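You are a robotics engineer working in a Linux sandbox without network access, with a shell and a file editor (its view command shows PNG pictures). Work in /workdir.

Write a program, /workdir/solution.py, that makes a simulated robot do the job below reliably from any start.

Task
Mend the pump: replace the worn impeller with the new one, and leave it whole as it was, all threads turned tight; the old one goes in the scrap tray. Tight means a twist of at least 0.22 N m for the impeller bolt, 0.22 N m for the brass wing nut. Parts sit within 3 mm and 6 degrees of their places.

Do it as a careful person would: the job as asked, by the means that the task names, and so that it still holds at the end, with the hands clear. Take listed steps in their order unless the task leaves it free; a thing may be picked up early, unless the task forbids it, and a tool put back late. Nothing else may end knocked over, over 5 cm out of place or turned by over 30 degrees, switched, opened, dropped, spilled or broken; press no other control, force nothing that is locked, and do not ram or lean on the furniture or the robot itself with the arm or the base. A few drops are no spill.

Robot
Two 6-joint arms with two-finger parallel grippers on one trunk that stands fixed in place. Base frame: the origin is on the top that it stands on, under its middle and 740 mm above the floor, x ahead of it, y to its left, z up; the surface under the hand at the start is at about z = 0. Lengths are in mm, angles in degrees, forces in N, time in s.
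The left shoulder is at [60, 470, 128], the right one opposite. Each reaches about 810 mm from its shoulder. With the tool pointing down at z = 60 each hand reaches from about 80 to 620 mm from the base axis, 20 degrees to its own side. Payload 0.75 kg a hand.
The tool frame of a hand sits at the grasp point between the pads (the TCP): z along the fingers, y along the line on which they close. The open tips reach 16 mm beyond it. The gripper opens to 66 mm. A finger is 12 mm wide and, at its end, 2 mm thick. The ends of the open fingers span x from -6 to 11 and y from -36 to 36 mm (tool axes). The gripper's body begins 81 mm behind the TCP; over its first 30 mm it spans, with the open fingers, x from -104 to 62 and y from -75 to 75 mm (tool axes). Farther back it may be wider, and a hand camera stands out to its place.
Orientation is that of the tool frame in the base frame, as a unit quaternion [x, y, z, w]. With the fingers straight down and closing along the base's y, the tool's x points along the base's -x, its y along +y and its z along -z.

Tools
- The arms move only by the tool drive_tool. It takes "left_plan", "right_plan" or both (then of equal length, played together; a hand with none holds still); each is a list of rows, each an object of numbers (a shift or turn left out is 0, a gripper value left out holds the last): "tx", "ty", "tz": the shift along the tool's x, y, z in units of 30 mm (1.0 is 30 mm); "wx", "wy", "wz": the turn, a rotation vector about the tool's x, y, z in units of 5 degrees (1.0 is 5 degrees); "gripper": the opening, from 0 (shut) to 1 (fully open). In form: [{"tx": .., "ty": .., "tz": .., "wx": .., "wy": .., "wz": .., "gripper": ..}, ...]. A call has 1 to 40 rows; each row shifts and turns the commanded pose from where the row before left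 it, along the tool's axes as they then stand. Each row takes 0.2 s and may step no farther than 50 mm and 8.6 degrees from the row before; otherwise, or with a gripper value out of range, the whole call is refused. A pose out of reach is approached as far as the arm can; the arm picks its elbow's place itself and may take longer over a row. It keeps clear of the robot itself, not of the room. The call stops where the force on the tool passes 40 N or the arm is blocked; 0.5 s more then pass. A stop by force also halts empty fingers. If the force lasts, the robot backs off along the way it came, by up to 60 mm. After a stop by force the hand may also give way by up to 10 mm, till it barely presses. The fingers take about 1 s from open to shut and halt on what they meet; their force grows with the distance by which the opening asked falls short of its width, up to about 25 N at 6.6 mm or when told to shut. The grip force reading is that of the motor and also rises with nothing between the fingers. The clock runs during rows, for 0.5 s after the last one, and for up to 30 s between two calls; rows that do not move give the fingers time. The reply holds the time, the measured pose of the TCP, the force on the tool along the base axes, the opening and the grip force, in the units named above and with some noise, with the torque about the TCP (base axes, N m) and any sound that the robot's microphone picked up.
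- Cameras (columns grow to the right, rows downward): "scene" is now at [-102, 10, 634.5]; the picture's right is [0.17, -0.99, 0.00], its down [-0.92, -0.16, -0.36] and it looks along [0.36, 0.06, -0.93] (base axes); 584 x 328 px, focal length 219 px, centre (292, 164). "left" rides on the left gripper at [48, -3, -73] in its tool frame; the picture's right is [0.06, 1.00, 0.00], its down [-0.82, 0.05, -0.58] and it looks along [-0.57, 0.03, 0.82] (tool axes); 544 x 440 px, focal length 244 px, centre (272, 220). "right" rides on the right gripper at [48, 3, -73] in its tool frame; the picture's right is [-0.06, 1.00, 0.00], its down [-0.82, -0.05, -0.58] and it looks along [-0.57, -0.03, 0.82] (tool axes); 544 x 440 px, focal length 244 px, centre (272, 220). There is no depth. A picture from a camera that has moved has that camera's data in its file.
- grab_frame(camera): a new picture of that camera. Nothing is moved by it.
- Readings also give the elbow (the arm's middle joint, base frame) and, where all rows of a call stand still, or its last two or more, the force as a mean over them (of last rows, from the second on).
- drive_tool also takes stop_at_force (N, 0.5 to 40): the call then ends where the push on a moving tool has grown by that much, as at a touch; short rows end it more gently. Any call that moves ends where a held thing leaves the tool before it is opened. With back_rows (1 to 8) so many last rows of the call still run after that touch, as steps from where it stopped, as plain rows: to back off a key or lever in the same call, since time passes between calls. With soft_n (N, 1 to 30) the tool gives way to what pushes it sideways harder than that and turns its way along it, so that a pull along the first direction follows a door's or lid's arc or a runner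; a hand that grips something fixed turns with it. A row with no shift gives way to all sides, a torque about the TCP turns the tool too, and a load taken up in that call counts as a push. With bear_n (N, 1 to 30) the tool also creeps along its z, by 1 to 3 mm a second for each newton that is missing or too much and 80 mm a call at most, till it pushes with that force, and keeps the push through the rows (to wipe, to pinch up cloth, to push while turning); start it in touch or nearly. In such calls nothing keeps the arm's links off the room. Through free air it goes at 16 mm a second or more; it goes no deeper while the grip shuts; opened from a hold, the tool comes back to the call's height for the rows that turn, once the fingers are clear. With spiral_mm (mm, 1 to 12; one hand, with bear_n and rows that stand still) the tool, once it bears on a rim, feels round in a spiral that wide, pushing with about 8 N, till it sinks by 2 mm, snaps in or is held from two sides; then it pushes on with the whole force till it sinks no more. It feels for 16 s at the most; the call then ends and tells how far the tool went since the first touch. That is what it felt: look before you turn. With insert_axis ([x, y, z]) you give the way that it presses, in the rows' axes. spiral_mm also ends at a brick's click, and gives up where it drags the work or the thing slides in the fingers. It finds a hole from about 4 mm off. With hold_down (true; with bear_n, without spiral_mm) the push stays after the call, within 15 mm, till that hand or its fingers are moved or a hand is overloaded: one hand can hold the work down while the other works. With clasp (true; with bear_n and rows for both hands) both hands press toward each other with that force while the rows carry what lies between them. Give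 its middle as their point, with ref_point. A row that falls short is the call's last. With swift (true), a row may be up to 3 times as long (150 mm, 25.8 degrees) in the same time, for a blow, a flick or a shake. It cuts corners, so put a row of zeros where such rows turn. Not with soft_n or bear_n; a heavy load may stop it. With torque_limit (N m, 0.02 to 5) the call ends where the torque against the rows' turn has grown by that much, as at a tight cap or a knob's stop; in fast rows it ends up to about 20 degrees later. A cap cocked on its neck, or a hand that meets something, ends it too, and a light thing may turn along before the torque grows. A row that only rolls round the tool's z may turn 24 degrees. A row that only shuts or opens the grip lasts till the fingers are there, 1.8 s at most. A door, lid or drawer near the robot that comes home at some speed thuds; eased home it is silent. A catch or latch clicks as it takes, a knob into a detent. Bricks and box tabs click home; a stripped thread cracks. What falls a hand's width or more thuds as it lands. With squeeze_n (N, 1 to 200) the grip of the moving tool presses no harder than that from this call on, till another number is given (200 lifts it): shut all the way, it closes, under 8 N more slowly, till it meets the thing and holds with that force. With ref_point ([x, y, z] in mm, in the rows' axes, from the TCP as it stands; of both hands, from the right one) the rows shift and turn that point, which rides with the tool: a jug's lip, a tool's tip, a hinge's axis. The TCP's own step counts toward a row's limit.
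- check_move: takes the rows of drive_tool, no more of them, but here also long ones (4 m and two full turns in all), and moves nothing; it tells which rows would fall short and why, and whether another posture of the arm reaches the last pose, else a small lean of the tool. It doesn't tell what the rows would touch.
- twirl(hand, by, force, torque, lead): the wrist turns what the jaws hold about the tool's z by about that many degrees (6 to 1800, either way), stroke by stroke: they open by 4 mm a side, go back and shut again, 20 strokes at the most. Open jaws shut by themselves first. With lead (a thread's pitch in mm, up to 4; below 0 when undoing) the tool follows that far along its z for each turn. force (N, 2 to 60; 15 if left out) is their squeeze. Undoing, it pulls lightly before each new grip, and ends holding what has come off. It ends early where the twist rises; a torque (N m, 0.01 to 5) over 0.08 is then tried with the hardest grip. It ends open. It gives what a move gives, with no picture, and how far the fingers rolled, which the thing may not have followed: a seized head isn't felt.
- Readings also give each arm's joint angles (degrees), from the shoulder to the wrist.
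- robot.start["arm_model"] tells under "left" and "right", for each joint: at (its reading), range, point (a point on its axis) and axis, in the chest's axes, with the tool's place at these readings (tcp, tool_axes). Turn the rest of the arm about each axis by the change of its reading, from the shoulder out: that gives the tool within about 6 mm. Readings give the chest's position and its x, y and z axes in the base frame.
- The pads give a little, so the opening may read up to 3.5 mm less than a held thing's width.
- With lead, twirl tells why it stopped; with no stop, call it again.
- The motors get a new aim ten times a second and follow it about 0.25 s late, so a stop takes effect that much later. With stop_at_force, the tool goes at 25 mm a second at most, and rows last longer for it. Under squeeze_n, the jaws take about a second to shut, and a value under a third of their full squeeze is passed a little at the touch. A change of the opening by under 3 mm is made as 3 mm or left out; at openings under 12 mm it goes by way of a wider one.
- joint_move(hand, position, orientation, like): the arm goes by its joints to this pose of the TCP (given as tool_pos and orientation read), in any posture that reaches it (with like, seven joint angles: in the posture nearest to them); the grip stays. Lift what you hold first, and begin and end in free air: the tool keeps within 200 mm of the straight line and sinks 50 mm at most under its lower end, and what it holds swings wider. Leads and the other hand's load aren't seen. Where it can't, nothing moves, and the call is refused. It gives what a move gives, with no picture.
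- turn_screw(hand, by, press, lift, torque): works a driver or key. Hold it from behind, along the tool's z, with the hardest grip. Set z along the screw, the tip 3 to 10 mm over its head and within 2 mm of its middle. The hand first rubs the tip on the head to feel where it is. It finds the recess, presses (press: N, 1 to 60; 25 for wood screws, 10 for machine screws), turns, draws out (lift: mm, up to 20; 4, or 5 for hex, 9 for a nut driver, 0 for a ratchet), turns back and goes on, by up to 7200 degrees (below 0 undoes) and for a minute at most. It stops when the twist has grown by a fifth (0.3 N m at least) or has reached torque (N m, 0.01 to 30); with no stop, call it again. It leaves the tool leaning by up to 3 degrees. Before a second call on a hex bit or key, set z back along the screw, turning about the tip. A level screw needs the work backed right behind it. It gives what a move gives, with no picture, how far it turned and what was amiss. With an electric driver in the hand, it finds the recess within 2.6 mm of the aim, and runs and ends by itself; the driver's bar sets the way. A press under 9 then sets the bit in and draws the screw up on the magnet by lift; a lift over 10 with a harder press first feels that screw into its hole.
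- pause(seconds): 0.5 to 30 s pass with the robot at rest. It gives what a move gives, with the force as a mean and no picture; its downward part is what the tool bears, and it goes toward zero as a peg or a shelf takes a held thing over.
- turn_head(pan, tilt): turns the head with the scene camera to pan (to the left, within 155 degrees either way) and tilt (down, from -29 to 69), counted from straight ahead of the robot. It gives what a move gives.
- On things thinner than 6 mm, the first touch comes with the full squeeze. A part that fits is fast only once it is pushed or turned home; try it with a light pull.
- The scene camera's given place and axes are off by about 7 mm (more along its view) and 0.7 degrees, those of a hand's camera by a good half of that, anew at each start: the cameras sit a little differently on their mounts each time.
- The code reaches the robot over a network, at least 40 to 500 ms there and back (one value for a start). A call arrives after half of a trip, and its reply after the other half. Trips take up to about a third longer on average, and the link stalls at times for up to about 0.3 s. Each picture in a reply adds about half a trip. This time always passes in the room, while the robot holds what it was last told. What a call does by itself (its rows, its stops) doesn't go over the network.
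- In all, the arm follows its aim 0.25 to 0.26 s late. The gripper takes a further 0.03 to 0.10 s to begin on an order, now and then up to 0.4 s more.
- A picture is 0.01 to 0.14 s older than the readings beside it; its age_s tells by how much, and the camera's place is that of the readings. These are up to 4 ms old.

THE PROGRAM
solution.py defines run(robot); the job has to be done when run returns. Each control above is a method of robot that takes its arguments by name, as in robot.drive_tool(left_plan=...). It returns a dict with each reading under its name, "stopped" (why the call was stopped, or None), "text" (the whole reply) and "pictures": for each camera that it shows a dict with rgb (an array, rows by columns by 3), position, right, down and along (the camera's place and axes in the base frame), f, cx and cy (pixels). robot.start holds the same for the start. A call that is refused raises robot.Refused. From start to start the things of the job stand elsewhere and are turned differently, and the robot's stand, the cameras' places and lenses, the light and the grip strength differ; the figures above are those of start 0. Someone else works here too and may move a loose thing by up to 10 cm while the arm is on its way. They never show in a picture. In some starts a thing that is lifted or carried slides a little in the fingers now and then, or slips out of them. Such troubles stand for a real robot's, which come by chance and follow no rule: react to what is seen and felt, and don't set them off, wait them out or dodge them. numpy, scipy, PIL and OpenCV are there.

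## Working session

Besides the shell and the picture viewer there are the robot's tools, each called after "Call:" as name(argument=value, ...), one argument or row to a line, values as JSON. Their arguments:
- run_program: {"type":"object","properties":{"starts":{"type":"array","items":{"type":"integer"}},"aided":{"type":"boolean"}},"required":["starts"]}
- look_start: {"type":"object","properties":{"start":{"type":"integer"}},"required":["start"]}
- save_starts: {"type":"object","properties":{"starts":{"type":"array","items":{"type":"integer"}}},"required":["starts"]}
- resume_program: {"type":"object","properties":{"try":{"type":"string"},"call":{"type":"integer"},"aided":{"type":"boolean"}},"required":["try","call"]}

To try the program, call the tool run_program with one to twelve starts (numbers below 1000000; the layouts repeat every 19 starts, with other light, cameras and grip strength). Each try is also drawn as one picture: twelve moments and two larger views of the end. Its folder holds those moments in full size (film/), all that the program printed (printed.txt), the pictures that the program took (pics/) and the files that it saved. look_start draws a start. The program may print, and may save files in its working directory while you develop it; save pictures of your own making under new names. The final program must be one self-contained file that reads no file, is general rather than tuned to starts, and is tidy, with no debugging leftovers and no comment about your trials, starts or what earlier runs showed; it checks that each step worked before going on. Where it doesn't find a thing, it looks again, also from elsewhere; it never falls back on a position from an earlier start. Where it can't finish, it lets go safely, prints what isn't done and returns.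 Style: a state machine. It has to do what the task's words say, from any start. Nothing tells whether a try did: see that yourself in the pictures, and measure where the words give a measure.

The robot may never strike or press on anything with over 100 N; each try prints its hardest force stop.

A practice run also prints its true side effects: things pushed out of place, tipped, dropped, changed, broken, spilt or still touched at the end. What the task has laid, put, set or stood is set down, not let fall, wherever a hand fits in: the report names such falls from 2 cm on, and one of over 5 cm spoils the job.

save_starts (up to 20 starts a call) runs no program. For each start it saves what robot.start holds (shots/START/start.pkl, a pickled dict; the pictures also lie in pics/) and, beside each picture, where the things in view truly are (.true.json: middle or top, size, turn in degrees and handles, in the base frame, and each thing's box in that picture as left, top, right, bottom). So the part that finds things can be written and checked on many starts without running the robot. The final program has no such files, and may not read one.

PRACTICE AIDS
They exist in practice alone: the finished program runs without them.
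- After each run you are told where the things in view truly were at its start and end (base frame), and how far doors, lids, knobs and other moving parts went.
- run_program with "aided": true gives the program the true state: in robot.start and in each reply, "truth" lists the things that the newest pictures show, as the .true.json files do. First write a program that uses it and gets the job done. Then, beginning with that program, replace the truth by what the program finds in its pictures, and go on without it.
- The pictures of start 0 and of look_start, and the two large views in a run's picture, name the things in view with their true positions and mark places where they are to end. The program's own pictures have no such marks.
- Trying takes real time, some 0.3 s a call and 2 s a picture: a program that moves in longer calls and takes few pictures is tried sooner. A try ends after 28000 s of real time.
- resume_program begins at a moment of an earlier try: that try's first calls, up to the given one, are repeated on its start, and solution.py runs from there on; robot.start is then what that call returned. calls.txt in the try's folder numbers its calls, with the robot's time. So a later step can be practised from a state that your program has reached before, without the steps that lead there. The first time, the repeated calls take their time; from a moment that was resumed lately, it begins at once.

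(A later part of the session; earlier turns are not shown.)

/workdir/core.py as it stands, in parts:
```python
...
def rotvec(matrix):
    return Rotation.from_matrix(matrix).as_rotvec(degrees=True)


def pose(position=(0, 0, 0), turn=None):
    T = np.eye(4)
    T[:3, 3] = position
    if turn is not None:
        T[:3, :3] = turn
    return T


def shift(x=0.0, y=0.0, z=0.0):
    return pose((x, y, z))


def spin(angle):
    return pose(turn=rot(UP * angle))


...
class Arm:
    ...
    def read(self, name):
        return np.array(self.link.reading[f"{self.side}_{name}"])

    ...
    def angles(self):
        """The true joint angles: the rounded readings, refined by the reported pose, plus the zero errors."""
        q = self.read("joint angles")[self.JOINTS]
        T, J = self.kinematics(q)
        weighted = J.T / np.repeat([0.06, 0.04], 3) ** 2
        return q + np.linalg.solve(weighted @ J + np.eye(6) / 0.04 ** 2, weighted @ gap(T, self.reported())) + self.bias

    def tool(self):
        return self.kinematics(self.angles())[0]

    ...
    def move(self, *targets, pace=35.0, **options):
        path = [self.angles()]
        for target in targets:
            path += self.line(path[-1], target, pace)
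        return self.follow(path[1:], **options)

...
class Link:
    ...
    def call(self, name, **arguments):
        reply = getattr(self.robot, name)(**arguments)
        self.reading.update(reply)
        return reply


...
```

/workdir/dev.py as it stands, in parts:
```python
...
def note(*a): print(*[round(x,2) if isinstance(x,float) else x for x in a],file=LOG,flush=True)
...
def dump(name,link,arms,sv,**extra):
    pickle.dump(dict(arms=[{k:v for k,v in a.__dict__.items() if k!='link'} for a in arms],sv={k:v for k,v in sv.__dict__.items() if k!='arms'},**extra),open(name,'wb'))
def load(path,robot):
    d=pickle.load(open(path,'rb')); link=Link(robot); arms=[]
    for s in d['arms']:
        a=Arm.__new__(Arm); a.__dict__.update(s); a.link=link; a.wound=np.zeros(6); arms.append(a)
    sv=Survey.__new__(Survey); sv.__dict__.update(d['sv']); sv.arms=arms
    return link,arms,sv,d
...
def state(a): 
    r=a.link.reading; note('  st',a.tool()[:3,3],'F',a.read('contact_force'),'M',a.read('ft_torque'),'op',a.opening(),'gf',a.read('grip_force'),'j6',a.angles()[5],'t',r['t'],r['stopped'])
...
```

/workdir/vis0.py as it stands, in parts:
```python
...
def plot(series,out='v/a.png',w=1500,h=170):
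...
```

```bash
cd /workdir && cat > solution.py <<'EOF'
import sys; sys.path.insert(0,'/workdir')
from dev import *
def run(robot):
    link,(L,R),sv,d=load('/workdir/runs/015_start14/state.pkl',robot); a=R
    a.move(shift(z=70)@a.tool()); log=[]; cmd=np.eye(4)
    def rec(): log.append((link.reading['t'],a.angles(),a.tool(),cmd.copy(),a.read('contact_force'),a.read('ft_torque')))
    def go(s,n=1,rest=0):
        nonlocal cmd
        row=dict(zip(("tx","ty","tz","wx","wy","wz"),map(float,np.r_[s[:3,3]/30,rotvec(s[:3,:3])/5])))
        r=link.call('drive_tool',right_plan=[row]*n+[{}]*rest)
        cmd=cmd@np.linalg.matrix_power(s,n); rec(); return r
    def cart(v): return pose(a.tool()[:3,:3].T@v)
    rec()
    for k in range(25): go(np.eye(4))
    for k in range(30): r=go(spin((-1)**k))
    note(r['text'])
    for k in range(15): go(np.eye(4))
    for k in range(10): go(cart([0,0,-1.5]))
    for k in range(15): go(np.eye(4))
    for k in range(30): go(spin((-1)**k))
    for k in range(15): go(cart([0,0,1.]))
    for k in range(20): go(spin(.1*(-1)**k))
    for k in range(20): go(cart([0,0,.1*(-1)**k]))
    pickle.dump(log,open('log.pkl','wb'))
EOF
cat > t27.py <<'EOF'
from vis0 import *
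import sys
log=pickle.load(open(sys.argv[1]+'/log.pkl','rb'))
q=np.array([l[1] for l in log]);T=np.array([l[2] for l in log]);C=np.array([log[0][2]@l[3] for l in log]);F=np.array([l[4] for l in log]);M=np.array([l[5] for l in log])
plot([('xyz'[k],[C[:,k,3],T[:,k,3]]) for k in range(3)]+[(f'j{k+1}',[q[:,k]]) for k in (1,2,4)]+[('Fyz',[F[:,1],F[:,2]]),('Mx',[M[:,0]])],h=160)
EOF
```

```text
(no output)
```

Call:
resume_program(
  try="015_start14",
  call=312,
)

```text
start 14: the program ran to its end; ended at 652 s after 181 calls; force stops 0; side effects: pump key is still touched; picture: runs/026_start14/film.png
truly, at the start (base frame, mm): new impeller middle [122.0, -127.0, 10.0], turned -100.0 degrees; pump strainer middle [190.0, 50.0, 134.0], turned -90.0 degrees; brass wing nut middle [190.0, 112.0, 154.0], turned -90.0 degrees; brass wing nut middle [190.0, -12.0, 154.0], turned -90.0 degrees; worn impeller middle [190.0, 50.0, 108.0], turned -90.0 degrees; scrap tray top [63.0, -282.0, 4.0], turned 75.0 degrees; yellow hex key middle [259.0, -186.0, 62.0], turned 0.0 degrees; leaflet middle [446.0, 203.0, 133.0], turned -88.0 degrees; scrap tray middle [63.0, -282.0, 15.0], turned -105.0 degrees
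truly, at the end (base frame, mm): new impeller middle [122.0, -127.0, 10.0], turned -100.0 degrees; pump strainer middle [185.0, 257.0, 26.0], turned -90.0 degrees; impeller bolt middle [190.0, 50.0, 120.0], turned -90.0 degrees; brass wing nut middle [58.0, 232.0, 12.0], turned -148.0 degrees; brass wing nut middle [354.0, -276.0, 12.0], turned -113.0 degrees; worn impeller middle [190.0, 50.0, 108.0], turned -90.0 degrees; scrap tray top [63.0, -282.0, 4.0], turned 75.0 degrees; yellow hex key middle [193.0, 56.0, 252.0], turned 75.0 degrees; leaflet middle [446.0, 203.0, 133.0], turned -88.0 degrees
```

```bash
cd /workdir && cat runs/026_start14/log.txt; python t27.py runs/026_start14
```

```text
t: 540.7
left_tool_pos: [189.4, 123.0, 186.0]
left_orientation: [0.692, 0.673, -0.181, 0.192]
left_contact_force: [-0.1, -1.3, -0.5]
left_ft_torque: [-0.03, -0.02, 0.0]
left_opening: 66.0
left_grip_force: 0.1
left_joint angles: [62.5, -13.8, 0.0, 118.4, 17.6, 49.0, -37.7]
left_elbow: [53.8, 482.0, 434.1]
right_tool_pos: [196.1, 50.2, 301.0]
right_orientation: [-0.584, 0.778, 0.14, 0.181]
right_contact_force: [-0.9, -2.3, -2.2]
right_ft_torque: [0.03, -0.06, -0.08]
right_opening: 13.9
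right_grip_force: 33.0
right_joint angles: [75.5, 21.2, 0.0, 50.7, -0.4, 81.7, 1.6]
right_elbow: [101.0, -311.1, 386.0]
right joints allow a turn about the tool's z of: [170.0, -170.0]
chest position: [0.1, -0.0, 128.0]
chest axes: [[1.0, 0.0, 0.0], [0.0, 1.0, 0.0], [0.0, 0.0, 1.0]]
head pan, tilt: [-0.9, 61.2]
```

View /workdir/v/a.png

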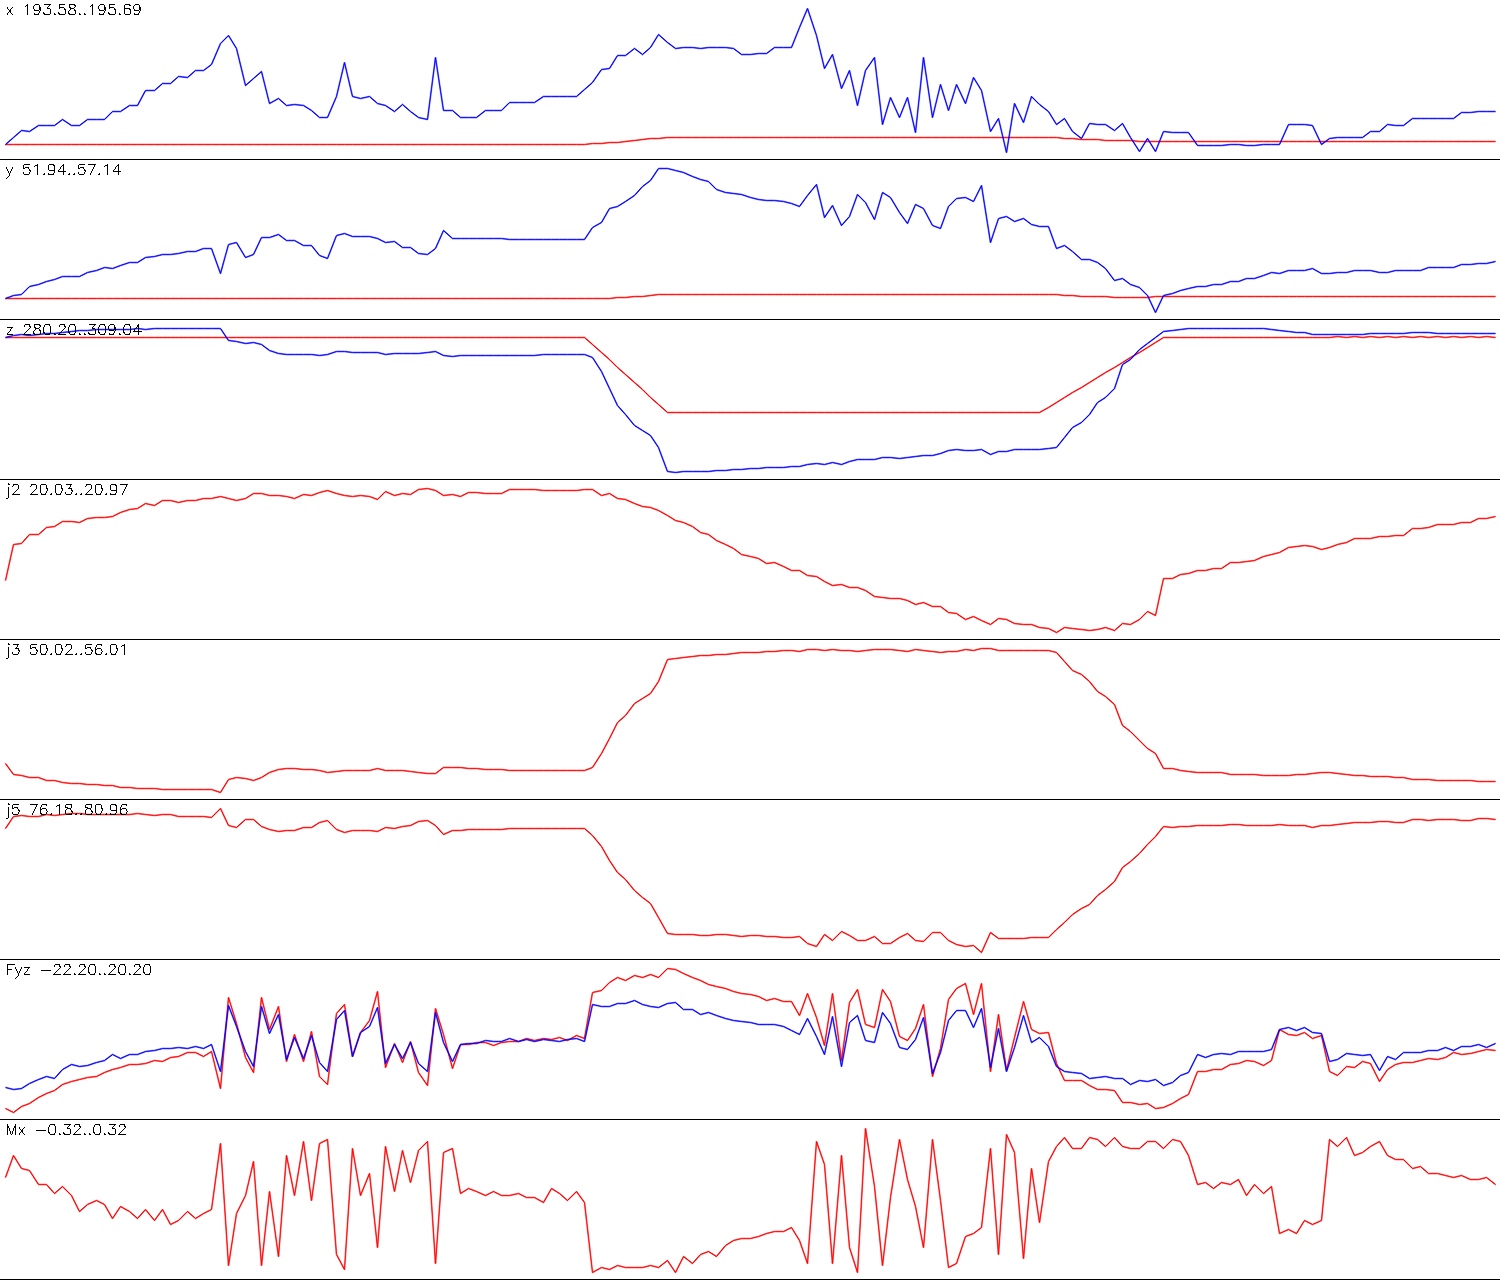

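```bash
cd /workdir; ls; wc -l core.py dev.py solution.py
```

```text
__pycache__
core.py
dev.py
lib0.py
log.txt
mont.py
pics
runs
shots
solution.py
start0
t1.py
t2.py
t20.py
t21.py
t22.py
t23.py
t24.py
t25.py
t26.py
t27.py
t3.py
t4.py
t5.py
t5b.py
t6.py
t7.py
t8.py
t9.py
v
vis0.py
zz.py
  419 core.py
   47 dev.py
   24 solution.py
  490 total
```

```bash
cd /workdir; cat core.py
```

```text
import numpy as np
import cv2
from scipy.optimize import least_squares
from scipy.spatial.transform import Rotation

UP = np.array([0.0, 0.0, 1.0])
DOWN = np.diag([-1.0, 1.0, -1.0])


class Trouble(Exception):
    """A step did not work out."""


def note(*a):
    pass

# ---------------------------------------------------------------- geometry


def rot(vector):
    return Rotation.from_rotvec(vector, degrees=True).as_matrix()


def rotvec(matrix):
    return Rotation.from_matrix(matrix).as_rotvec(degrees=True)


def pose(position=(0, 0, 0), turn=None):
    T = np.eye(4)
    T[:3, 3] = position
    if turn is not None:
        T[:3, :3] = turn
    return T


def shift(x=0.0, y=0.0, z=0.0):
    return pose((x, y, z))


def spin(angle):
    return pose(turn=rot(UP * angle))


def inverse(T):
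    return pose(-T[:3, :3].T @ T[:3, 3], T[:3, :3].T)


def apply(T, points):
    return np.asarray(points, float) @ T[:3, :3].T + T[:3, 3]


def gap(A, B):
    """Shift and rotation vector, in the outer axes, that take pose A to pose B."""
    return np.r_[B[:3, 3] - A[:3, 3], rotvec(B[:3, :3] @ A[:3, :3].T)]


def nudge(T, step):
    return pose(T[:3, 3] + step[:3], rot(step[3:]) @ T[:3, :3])


def wrap(angle, period=360.0):
    return (angle + period / 2) % period - period / 2


def bearing(vector):
    return np.degrees(np.arctan2(vector[1], vector[0]))


def hand_down(position, yaw):
    return pose(position, rot(UP * yaw) @ DOWN)

# ---------------------------------------------------------------- outlines
# An outline is an array of edge points: place, tangent, outward direction and polarity
# (+1: brighter outside, -1: darker outside, 0: either).


def circle(radius, z, count, centre=(0, 0), polarity=0):
    a = (np.arange(count) + 0.5) * 2 * np.pi / count
    out = np.stack([np.cos(a), np.sin(a), np.zeros(count)], 1)
    return np.hstack([out * radius + [*centre, z], np.cross(UP, out), out, np.full((count, 1), polarity)])


def segment(a, b, count, out, polarity=0):
    a, b = np.array(a, float), np.array(b, float)
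    t = (np.arange(count)[:, None] + 0.5) / count
    rest = np.r_[(b - a) / np.linalg.norm(b - a), out, polarity]
    return np.hstack([a + t * (b - a), np.tile(rest, (count, 1))])


def strainer_outline():
    parts = [circle(82, 0, 120, polarity=1)]
    for radius, count in ((26.42, 12), (37.58, 18), (48.8, 22)):
        for a in np.arange(count) * 2 * np.pi / count:
            if count != 22 or abs(np.sin(a)) > 0.01:
                parts.append(circle(2.75, 0, 8, (radius * np.cos(a), radius * np.sin(a)), 1))
    return np.vstack(parts)


def finger_outline(opening):
    parts = []
    for s in (1, -1):
        y = opening / 2
        parts += [segment((1, s * (y + 0.15), 15.3), (7.8, s * (y + 0.2), 15.5), 14, (0, -s, 1), 1),
                  segment((-1.2, s * (y + 0.25), 13.4), (-10.78, s * (y + 2.81), -14), 24, (-1, -s, 0), 1),
                  segment((9.7, s * (y + 2.08), 13.55), (13.34, s * (y + 9.65), -4), 24, (1, 0, 0), 1)]
    return np.vstack(parts)


STRAINER = strainer_outline()

# ---------------------------------------------------------------- pictures


def camera_pose(picture):
    u, _, vt = np.linalg.svd(np.array([picture["right"], picture["down"], picture["along"]], float).T)
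    return pose(picture["position"], u @ vt)


class View:
    """A picture with its camera's pose, and the means to fit outlines to it."""

    def __init__(self, picture, camera):
        self.rgb = picture["rgb"]
        self.camera = camera
        self.focal = picture["f"]
        self.centre = np.array([picture["cx"], picture["cy"]])
        self.log = cv2.GaussianBlur(np.log(self.rgb.astype(np.float32) + 12), (0, 0), 0.7)
        self.clear = np.ones(self.rgb.shape[:2], np.float32)
        self.clear[:3] = self.clear[-3:] = self.clear[:, :3] = self.clear[:, -3:] = 0

    def project(self, points):
        p = apply(inverse(self.camera), points)
        return self.centre + self.focal * p[..., :2] / np.maximum(p[..., 2:], 1)

    def on_plane(self, pixels, z):
        rays = (np.asarray(pixels, float) - self.centre) / self.focal
        rays = np.concatenate([rays, np.ones_like(rays[..., :1])], -1) @ self.camera[:3, :3].T
        return self.camera[:3, 3] + rays * (z - self.camera[2, 3]) / rays[..., 2:]

    @staticmethod
    def sample(image, pixels):
        uv = (pixels.reshape(-1, pixels.shape[-2], 2) - 0.5).astype(np.float32)
        values = cv2.remap(image, uv, None, cv2.INTER_LINEAR, borderMode=cv2.BORDER_REPLICATE)
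        return values.reshape(pixels.shape[:-1] + image.shape[2:])

    def trace(self, outline, T):
        """The outline's points in space and in the picture, and their outward normals there."""
        points = apply(T, outline[:, :3])
        uv = self.project(points)
        along, out = (self.project(points + 0.05 * outline[:, k:k + 3] @ T[:3, :3].T) - uv for k in (3, 6))
        normal = along[:, ::-1] * [1, -1] / (np.linalg.norm(along, axis=1, keepdims=True) + 1e-12)
        return points, uv, normal * np.where((normal * out).sum(1) < 0, -1, 1)[:, None]

    def edges(self, uv, normal, polarity, reach):
        """How far along each normal the likeliest edge lies, and whether there is one."""
        s = np.arange(-reach - 1, reach + 1.01, 0.5)
        values = self.sample(self.log, uv[:, None] + normal[:, None] * s[:, None])
        step, s = values[:, 2:] - values[:, :-2], s[1:-1]
        strength = np.where(polarity[:, None] != 0, polarity[:, None] * step.mean(2), np.sqrt((step ** 2).mean(2)))
        inner = strength[:, 1:-1]
        peak = (inner >= strength[:, 2:]) & (inner > strength[:, :-2])
        k = np.argmax(peak * inner * np.exp(-0.5 * (s[1:-1] / reach) ** 2), 1) + 1
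        i = np.arange(len(uv))
        a, b, c = strength[i, k - 1], strength[i, k], strength[i, k + 1]
        return s[k] + 0.25 * (a - c) / np.minimum(a - 2 * b + c, -1e-6), peak[i, k - 1] & (b > 0.03)

    def search(self, outline, guesses, span, step):
        """Slides each guessed pose over a grid of level shifts; gives the pose that lies best on edges."""
        smooth = cv2.GaussianBlur(self.log.mean(2), (0, 0), 1.0)
        slope = np.dstack([cv2.Sobel(smooth, cv2.CV_32F, *d) / 8 * self.clear for d in ((1, 0), (0, 1))])
        ticks = np.arange(-span, span + 0.01, step)
        grid = np.stack(np.meshgrid(ticks, ticks, [0.0]), -1).reshape(-1, 3)
        best = (-np.inf, None)
        for T in guesses:
            points, _, normal = self.trace(outline, T)
            rise = (self.sample(slope, self.project(points + grid[:, None])) * normal).sum(2)
            score = np.clip(np.where(outline[:, 9] != 0, rise * outline[:, 9], abs(rise)), -0.1, 0.1).mean(1)
            if score.max() > best[0]:
                best = (score.max(), pose(grid[score.argmax()]) @ T)
        return best[1]

    def fit(self, outline, T, slack, reaches=(4, 3, 2, 2, 1.5, 1.5), prior=None):
        """Draws the outline onto the edges. Gives its pose and the share of its visible points that match."""
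        prior = T if prior is None else prior
        stiffness = np.diag(0.5 / np.asarray(slack, float) ** 2)
        for reach in reaches:
            points, uv, normal = self.trace(outline, T)
            offset, found = self.edges(uv, normal, outline[:, 9], reach)
            visible = self.sample(self.clear, uv) > 0.99
            motions = [np.tile(e, (len(uv), 1)) for e in np.eye(3)]
            motions += [np.radians(np.cross(e, points - T[:3, 3])) for e in np.eye(3)]
            J = np.array([((self.project(points + 0.01 * m) - uv) * normal).sum(1) * 100 for m in motions]).T
            step = np.zeros(6)
            for _ in range(6):
                weight = found * visible / (1 + ((offset - J @ step) * 4 / reach) ** 2) ** 2
                step = np.linalg.solve(J.T @ (J * weight[:, None]) + stiffness,
                                       J.T @ (weight * offset) + stiffness @ gap(T, prior))
            T = nudge(T, step)
        matched = found & visible & (abs(offset - J @ step) < 0.7)
        self.last = (outline, T, matched)
        return T, matched.sum() / max(visible.sum(), 0.25 * len(uv))

# ---------------------------------------------------------------- arms


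class Arm:
    """One arm. Its poses are corrected for the joints' zero errors, its moves for their stiction."""

    JOINTS = [0, 1, 3, 4, 5, 6]
    PLAY = np.array([0.15, 0.8, 0.38, 0.15, 0.15, 0.12])
    FINE = np.array([0.06, 0.08, 0.08, 0.12, 0.12, 0.3])

    def __init__(self, link, side):
        self.link, self.side = link, side
        self.sign = 1 if side == "left" else -1
        model = link.reading["arm_model"][side]
        chest = pose(link.reading["chest position"], np.array(link.reading["chest axes"]).T)
        axes = np.array(model["axis"])[self.JOINTS] @ chest[:3, :3].T
        self.axes = axes / np.linalg.norm(axes, axis=1, keepdims=True)
        self.points = apply(chest, np.array(model["point"])[self.JOINTS])
        self.limits = np.array(model["range"])[self.JOINTS]
        self.zero = np.array(model["at"])[self.JOINTS]
        self.home = chest @ pose(model["tcp"], Rotation.from_matrix(np.array(model["tool_axes"]).T).as_matrix())
        self.shoulder = self.points[1]
        self.bias = np.zeros(6)
        self.wound = np.zeros(6)
        self.mount = inverse(self.reported()) @ camera_pose(link.reading["pictures"][side])
        self.nominal_mount = self.mount

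    def read(self, name):
        return np.array(self.link.reading[f"{self.side}_{name}"])

    def reported(self):
        return pose(self.read("tool_pos"), Rotation.from_quat(self.read("orientation")).as_matrix())

    def kinematics(self, q):
        """The tool's pose at joint angles q, and its change per degree of each joint."""
        T, axes, points = np.eye(4), [], []
        for axis, point, turn in zip(self.axes, self.points, rot(self.axes * (q - self.zero)[:, None])):
            axes.append(T[:3, :3] @ axis)
            points.append(apply(T, point))
            T = T @ pose(point - turn @ point, turn)
        T = T @ self.home
        return T, np.hstack([np.radians(np.cross(axes, T[:3, 3] - np.array(points))), axes]).T

    def solve(self, target, q):
        """The joint angles near q for a pose, or None."""
        for _ in range(30):
            T, J = self.kinematics(q)
            error = gap(T, target)
            if np.abs(error).max() < 0.005:
                return q
            step = np.linalg.solve(J.T @ J + 1e-4 * np.eye(6), J.T @ error)
            q = q + step * min(1, 20 / np.abs(step).max())
        return None

    def angles(self):
        """The true joint angles: the rounded readings, refined by the reported pose, plus the zero errors."""
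        q = self.read("joint angles")[self.JOINTS]
        T, J = self.kinematics(q)
        weighted = J.T / np.repeat([0.06, 0.04], 3) ** 2
        return q + np.linalg.solve(weighted @ J + np.eye(6) / 0.04 ** 2, weighted @ gap(T, self.reported())) + self.bias

    def tool(self):
        return self.kinematics(self.angles())[0]

    def opening(self):
        return float(self.read("opening"))

    def view(self):
        picture = self.link.robot.grab_frame(camera=self.side)["pictures"][self.side]
        return View(picture, self.tool() @ self.mount)

    def posture(self, target):
        """The joint angles for a pose, with the elbow up, or None where the arm cannot take it."""
        azimuth = bearing(target[:3, 3] - self.shoulder)
        turn = wrap(bearing(-target[:3, 0]) - azimuth)
        q = self.solve(target, np.array([-self.sign * azimuth, 10, 80, 0, 90, self.sign * turn]))
        if q is None:
            return None
        q[5] = wrap(q[5])
        return q if self.allows(q) else None

    def allows(self, q):
        return np.all((q - self.bias > self.limits[:, 0] + 1) & (q - self.bias < self.limits[:, 1] - 1))

    def above(self, position, turn=0.0):
        """The hand pointing down at a position, turned by so much from the middle of the wrist's range."""
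        return hand_down(position, bearing(np.asarray(position) - self.shoulder) + turn)

    def turn(self):
        return self.sign * self.angles()[5]

    def line(self, q, target, pace):
        """Joint angles along the straight line from q to a pose, a row apart; the wrist rolls within its range."""
        start, end = self.kinematics(q)[0], self.posture(target)
        if end is None:
            raise Trouble(f"a place is out of the {self.side} arm's reach")
        lean = np.cross(start[:3, 2], target[:3, 2])
        lean *= np.degrees(np.arctan2(np.linalg.norm(lean), start[:3, 2] @ target[:3, 2])) / (np.linalg.norm(lean) + 1e-12)
        way = np.r_[target[:3, 3] - start[:3, 3], lean]
        swing = np.linalg.norm(lean) + abs(end[5] - q[5] - end[0] + q[0])
        count = int(np.ceil(max(np.linalg.norm(way[:3]) / pace, swing / 6.0, 1)))
        path, first = [], q
        for k in range(1, count + 1):
            q = self.solve(nudge(start, way * k / count), q)
            if q is None or not self.allows(np.r_[q[:5], 0]):
                raise Trouble(f"a way leads out of the {self.side} arm's reach")
            path.append(np.r_[q[:5], first[5] + (end[5] - first[5]) * k / count])
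        return path

    def follow(self, path, grip=None, rest=0, **options):
        """Drives through joint angles, leading each joint by its stiction in the way that it is to go."""
        start = self.angles()
        wound, anchor = self.wound.copy(), start.copy()
        aim = first = start + self.PLAY * wound
        before, rows = self.kinematics(aim - self.bias)[0], []
        for q in path:
            moving = np.abs(q - anchor) > self.FINE
            wound[moving] = np.sign(q - anchor)[moving]
            anchor[moving] = q[moving]
            aim = q + self.PLAY * wound
            after = self.kinematics(aim - self.bias)[0]
            step = inverse(before) @ after
            rows.append(dict(zip(("tx", "ty", "tz", "wx", "wy", "wz"),
                                 map(float, np.r_[step[:3, 3] / 30, rotvec(step[:3, :3]) / 5]))))
            before = after
        if grip is not None:
            rows[0]["gripper"] = float(grip) / 66
        rows += [{}] * rest
        for k in range(0, len(rows), 40):
            stopped = self.link.call("drive_tool", **{f"{self.side}_plan": rows[k:k + 40]}, **options)["stopped"]
            if stopped:
                self.wound[:] = 0
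                return stopped
        moved = self.angles() - start
        self.wound = np.clip(self.wound + (aim - first - moved) / self.PLAY, -1, 1)
        dragged = (np.abs(moved) > 0.25) & (np.sign(moved) == wound) | (np.abs(path[-1] - start) > 3)
        self.wound[dragged] = wound[dragged]
        return None

    def move(self, *targets, pace=35.0, **options):
        path = [self.angles()]
        for target in targets:
            path += self.line(path[-1], target, pace)
        return self.follow(path[1:], **options)

    def settle(self, target, within=0.4, tries=8, **options):
        """Moves to a pose and corrects until the readings agree with it."""
        for k in range(tries):
            error = gap(self.tool(), target)
            if np.linalg.norm(error[:3]) < within and np.linalg.norm(error[3:]) < 0.5 + within:
                break
            self.move(target, **options)
        note('    settle', k, gap(self.tool(), target))

    def grip(self, opening, **options):
        rows = [{"gripper": float(opening) / 66}, {}]
        self.link.call("drive_tool", **{f"{self.side}_plan": rows}, **options)
        return self.opening()

    def roll(self, angle, pace=20.0, rest=0, **options):
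        """Rolls the hand about its own axis, anticlockwise as seen from above. Gives how far it went."""
        count = int(np.ceil(abs(angle) / pace))
        before = self.angles()[5]
        self.link.call("drive_tool", **{f"{self.side}_plan": [{"wz": -angle / count / 5}] * count + [{}] * rest}, **options)
        self.wound[5] = np.sign(angle) * self.sign
        return (self.angles()[5] - before) * self.sign

    def find_mount(self):
        """Finds where the hand's camera truly sits, from the open fingers in its picture."""
        view = self.view()
        view.camera = self.nominal_mount
        outline = finger_outline(self.opening())
        T = view.search(outline, [shift(z=z) for z in range(-14, 15, 2)], 12, 0.6)
        T, share = view.fit(outline, T, [6, 6, 6, 0.3, 0.3, 0.3])
        note('mount', self.side, gap(np.eye(4), T), share)
        if share > 0.6:
            self.mount = inverse(T) @ self.nominal_mount
        return share > 0.6


class Link:
    """The robot and its latest readings."""

    def __init__(self, robot):
        self.robot = robot
        self.reading = dict(robot.start)

    def call(self, name, **arguments):
        reply = getattr(self.robot, name)(**arguments)
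        self.reading.update(reply)
        return reply


class Survey:
    """Works out the pump's place and the joints' zero errors from the hands' sightings of the pump."""

    def __init__(self, arms, guess):
        self.arms, self.guess, self.pump = arms, guess, guess
        self.sightings = []

    def add(self, arm, seen):
        self.sightings.append((self.arms.index(arm), arm.angles() - arm.bias, inverse(arm.tool()) @ seen))
        spread = np.r_[np.tile([0.7, 0.7, 0.7, 2.5, 2.5, 2.5], 2), 8, 8, 0.7, 4]

        def pump_at(x):
            return nudge(self.guess, np.r_[x[12:15], 0, 0, x[15]])

        def misfit(x):
            errors = [gap(self.arms[k].kinematics(q + x[6 * k:6 * k + 6])[0] @ relative, pump_at(x))
                      for k, q, relative in self.sightings]
            return np.r_[(np.array(errors) / np.repeat([0.7, 0.25], 3)).ravel(), x / spread]

        x = least_squares(misfit, np.zeros(16), method="lm").x
        self.pump = pump_at(x)
        for k, each in enumerate(self.arms):
            each.bias = x[6 * k:6 * k + 6]
        note('survey', x, 'res', misfit(x)[:-16].reshape(-1, 6)[-1] * np.repeat([0.7, 0.25], 3))
```

```bash
cd /workdir; cat dev.py; cat solution.py; cat t24.py; cat mont.py; cat zz.py
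```

```text
import sys, pickle, numpy as np, cv2
import core
from core import *
np.set_printoptions(precision=2, suppress=True, linewidth=220)
LOG=open('log.txt','w')
def note(*a): print(*[round(x,2) if isinstance(x,float) else x for x in a],file=LOG,flush=True)
core.note=note
def truth(r,name): return [t for t in r['truth'] if t['name']==name]
def draw(view,name):
    im=cv2.resize(view.rgb,None,fx=2,fy=2,interpolation=cv2.INTER_CUBIC).copy()
    if hasattr(view,'last'):
        o,T,ok=view.last
        for u,k in zip(view.trace(o,T)[1],ok): cv2.circle(im,(int(u[0]*2),int(u[1]*2)),1,(0,255,0) if k else (255,0,0),-1)
    cv2.imwrite(name,im[...,::-1])
def dump(name,link,arms,sv,**extra):
    pickle.dump(dict(arms=[{k:v for k,v in a.__dict__.items() if k!='link'} for a in arms],sv={k:v for k,v in sv.__dict__.items() if k!='arms'},**extra),open(name,'wb'))
def load(path,robot):
    d=pickle.load(open(path,'rb')); link=Link(robot); arms=[]
    for s in d['arms']:
        a=Arm.__new__(Arm); a.__dict__.update(s); a.link=link; a.wound=np.zeros(6); arms.append(a)
    sv=Survey.__new__(Survey); sv.__dict__.update(d['sv']); sv.arms=arms
    return link,arms,sv,d
def see(a,T,outline=None,span=24,zs=(-12,-6,0,6,12),yaws=(-3,0,3)):
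    v=a.view()
    T=v.search(STRAINER[::2],[shift(z=z)@T@spin(y) for z in zs for y in yaws],span,1.5)
    T,share=v.fit(STRAINER,T,[30,30,30,5,5,5]); note('seen',share,T[:3,3],rotvec(T[:3,:3])); return T
def state(a): 
    r=a.link.reading; note('  st',a.tool()[:3,3],'F',a.read('contact_force'),'M',a.read('ft_torque'),'op',a.opening(),'gf',a.read('grip_force'),'j6',a.angles()[5],'t',r['t'],r['stopped'])
def extra(r):
    note('  TEXT',[l for l in r['text'].split('\n') if not l.startswith(('left_','right_','chest','head pan','t:'))])
def prelude(robot):
    link=Link(robot); L,R=Arm(link,'left'),Arm(link,'right')
    c=np.array(truth(robot.start,'pump strainer')[0]['centre']); c[2]=142
    sv=Survey([L,R],pose(c)@spin(90))
    R.move(hand_down([330,-300,250],0)); L.move(hand_down([200,250,250],0))
    R.move(hand_down([380,-300,100],60)); L.move(hand_down([190,300,100],-90))
    L.find_mount(); R.find_mount()
    R.move(hand_down([330,-300,250],0)); L.move(hand_down([200,250,250],0))
    for a in (R,L):
        for d,z,y in ((80,110,-90),(50,65,-30)):
            a.move(hand_down(c+[0,a.sign*d,z],a.sign*y),rest=2); sv.add(a,see(a,sv.pump))
        a.move(hand_down([200,300*a.sign,250],-45*a.sign))
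    return link,L,R,sv
def names(robot,cam,name):
    v=robot.grab_frame(camera=cam); note(name,[(t['centre'],t['yaw'],t['tilt'],t['foot_top_z']) for t in truth(v,name)])
def touch(a,n=3,rows=8):
    T=a.tool(); r=a.link.call('drive_tool',**{a.side+'_plan':[{}]*rows},bear_n=n); a.wound[:]=0; note('touch',gap(T,a.tool())); state(a); extra(r)
import sys; sys.path.insert(0,'/workdir')
from dev import *
def run(robot):
    link,(L,R),sv,d=load('/workdir/runs/015_start14/state.pkl',robot); a=R
    a.move(shift(z=70)@a.tool()); log=[]; cmd=np.eye(4)
    def rec(): log.append((link.reading['t'],a.angles(),a.tool(),cmd.copy(),a.read('contact_force'),a.read('ft_torque')))
    def go(s,n=1,rest=0):
        nonlocal cmd
        row=dict(zip(("tx","ty","tz","wx","wy","wz"),map(float,np.r_[s[:3,3]/30,rotvec(s[:3,:3])/5])))
        r=link.call('drive_tool',right_plan=[row]*n+[{}]*rest)
        cmd=cmd@np.linalg.matrix_power(s,n); rec(); return r
    def cart(v): return pose(a.tool()[:3,:3].T@v)
    rec()
    for k in range(25): go(np.eye(4))
    for k in range(30): r=go(spin((-1)**k))
    note(r['text'])
    for k in range(15): go(np.eye(4))
    for k in range(10): go(cart([0,0,-1.5]))
    for k in range(15): go(np.eye(4))
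    for k in range(30): go(spin((-1)**k))
    for k in range(15): go(cart([0,0,1.]))
    for k in range(20): go(spin(.1*(-1)**k))
    for k in range(20): go(cart([0,0,.1*(-1)**k]))
    pickle.dump(log,open('log.pkl','wb'))
from dev import *
import vis0
def V(s): return View(dict(rgb=s[0],f=s[2],cx=s[3][0],cy=s[3][1]),s[1])
def rounded_box(size,r,centre):
    k=np.arange(400)+.5; z=1-k/200; a=k*2.39996; d=np.stack([np.sqrt(1-z*z)*np.cos(a),np.sqrt(1-z*z)*np.sin(a),z],1)
    d=np.vstack([d*[x,y,w] for x in (1,-1) for y in (1,-1) for w in (1,-1)])
    return np.sign(d)*(np.array(size)/2-r)+r*d+centre
def silhouette(v,solid,T,count,polarity=0):
    uv=v.project(apply(T,solid)); h=cv2.convexHull(uv.astype(np.float32),returnPoints=False)[:,0]; h=np.r_[h,h[0]]
    s=np.r_[0,np.cumsum(np.linalg.norm(np.diff(uv[h],axis=0),axis=1))]
    def at(t): return np.stack([np.interp(t%s[-1],s,solid[h,k]) for k in range(3)],1)
    t=np.arange(count)*s[-1]/count; p=at(t); tan=at(t+1)-at(t-1); tan/=np.linalg.norm(tan,axis=1,keepdims=True)
    out=p-solid.mean(0); out/=np.linalg.norm(out,axis=1,keepdims=True)
    return np.hstack([p,tan,out,np.full((count,1),polarity)])
SHAFT=np.vstack([segment((0,s*2.89,45),(0,s*2.89,2),20,(0,s,0),1) for s in (1,-1)]+[segment((-2.5,-1.2,0),(-2.5,1.2,0),8,(0,0,-1),1)])
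if __name__=='__main__':
  S=pickle.load(open('runs/014_start14/state.pkl','rb'))['shots']
  S2=pickle.load(open('runs/015_start14/state.pkl','rb'))['shots']
  for H,r in ((20,4),(20,4.5),(20,5),(19,4.5),(21,4.5)):
    B=rounded_box((78,15,H),r,(0,0,0)); ims=[]; sh=[]
    for s in S[:6]+S[7:]+S2[:3]:
        v=V(s); T=pose([259,-186,110]); T=v.search(silhouette(v,B,T,150),[shift(z=z)@T for z in (-4,0,4)],8,.7)
        for k in range(2): T,share=v.fit(silhouette(v,B,T,150),T,[5,5,5,2,2,3])
        sh.append(share)
        if (H,r)==(20,4.5): print(share,T[:3,3],rotvec(T[:3,:3])); draw(v,'v/b.png'); ims.append(cv2.imread('v/b.png')[:600,300:800,::-1])
    print(H,r,np.mean(sh))
    if ims: vis0.show(ims[:8],4)
  B=rounded_box((78,15,20),4.5,(0,0,106))
  for s in S2[3:6]+S2[7:8]:
    v=V(s); K=s[4]@inverse(hand_down([0,0,107],0)@pose(turn=rot([0,-30,0]))); T=K
    T=v.search(silhouette(v,B,T,150),[T],4,.5)
    for k in range(2): T,share=v.fit(silhouette(v,B,T,150),T,[5,5,3,3,3,3])
    print(share,gap(K,T))
    if s is S2[4]:
        T=K@shift(5.5,2.8,0)@pose(turn=rot([1.5,-2.9,0]))
        for k in range(2): T,share=v.fit(np.vstack([SHAFT,silhouette(v,B,T,150)]),T,[5,5,3,3,3,3])
        print('  with shaft',share,gap(K,T)); draw(v,'v/b.png')
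import sys,glob
from PIL import Image, ImageDraw
def mont(files,out='v/a.png',cols=3,rot=True,scale=1.0,crop=None):
    ims=[]
    for f in files:
        im=Image.open(f).convert('RGB')
        if crop: im=im.crop(crop)
        if rot and 'scene' not in f and 'film' not in f: im=im.rotate(180)
        if scale!=1: im=im.resize((int(im.width*scale),int(im.height*scale)),Image.LANCZOS)
        ImageDraw.Draw(im).text((3,3),f.split('/')[-1],fill=(255,0,255))
        ims.append(im)
    w=max(i.width for i in ims);h=max(i.height for i in ims)
    cols=min(cols,len(ims))
    s=Image.new('RGB',(w*cols,h*((len(ims)+cols-1)//cols)))
    for j,i in enumerate(ims): s.paste(i,((j%cols)*w,(j//cols)*h))
    s.save(out)
if __name__=='__main__':
    import argparse
    a=argparse.ArgumentParser(); a.add_argument('files',nargs='+'); a.add_argument('-c',type=int,default=3); a.add_argument('-s',type=float,default=1); a.add_argument('-n',action='store_true'); a.add_argument('--crop',type=int,nargs=4); a.add_argument('-o',default='v/a.png')
    a=a.parse_args(); mont(a.files,a.o,a.c,not a.n,a.s,a.crop)
from vis0 import *
import glob,sys
def z(f,x,y,w=50,h=40,s=4):
    im=cv2.imread(f)[...,::-1][::-1,::-1]
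    o=cv2.resize(np.ascontiguousarray(im[max(y-h,0):y+h,x-w:x+w]),None,fx=s,fy=s,interpolation=cv2.INTER_CUBIC)
    cv2.putText(o,f.split('/')[-1],(3,14),0,.5,(255,0,255)); return o
show([z(f,*((275,395) if 'right' in f else (272,250))) for f in sys.argv[1:]],4)
```

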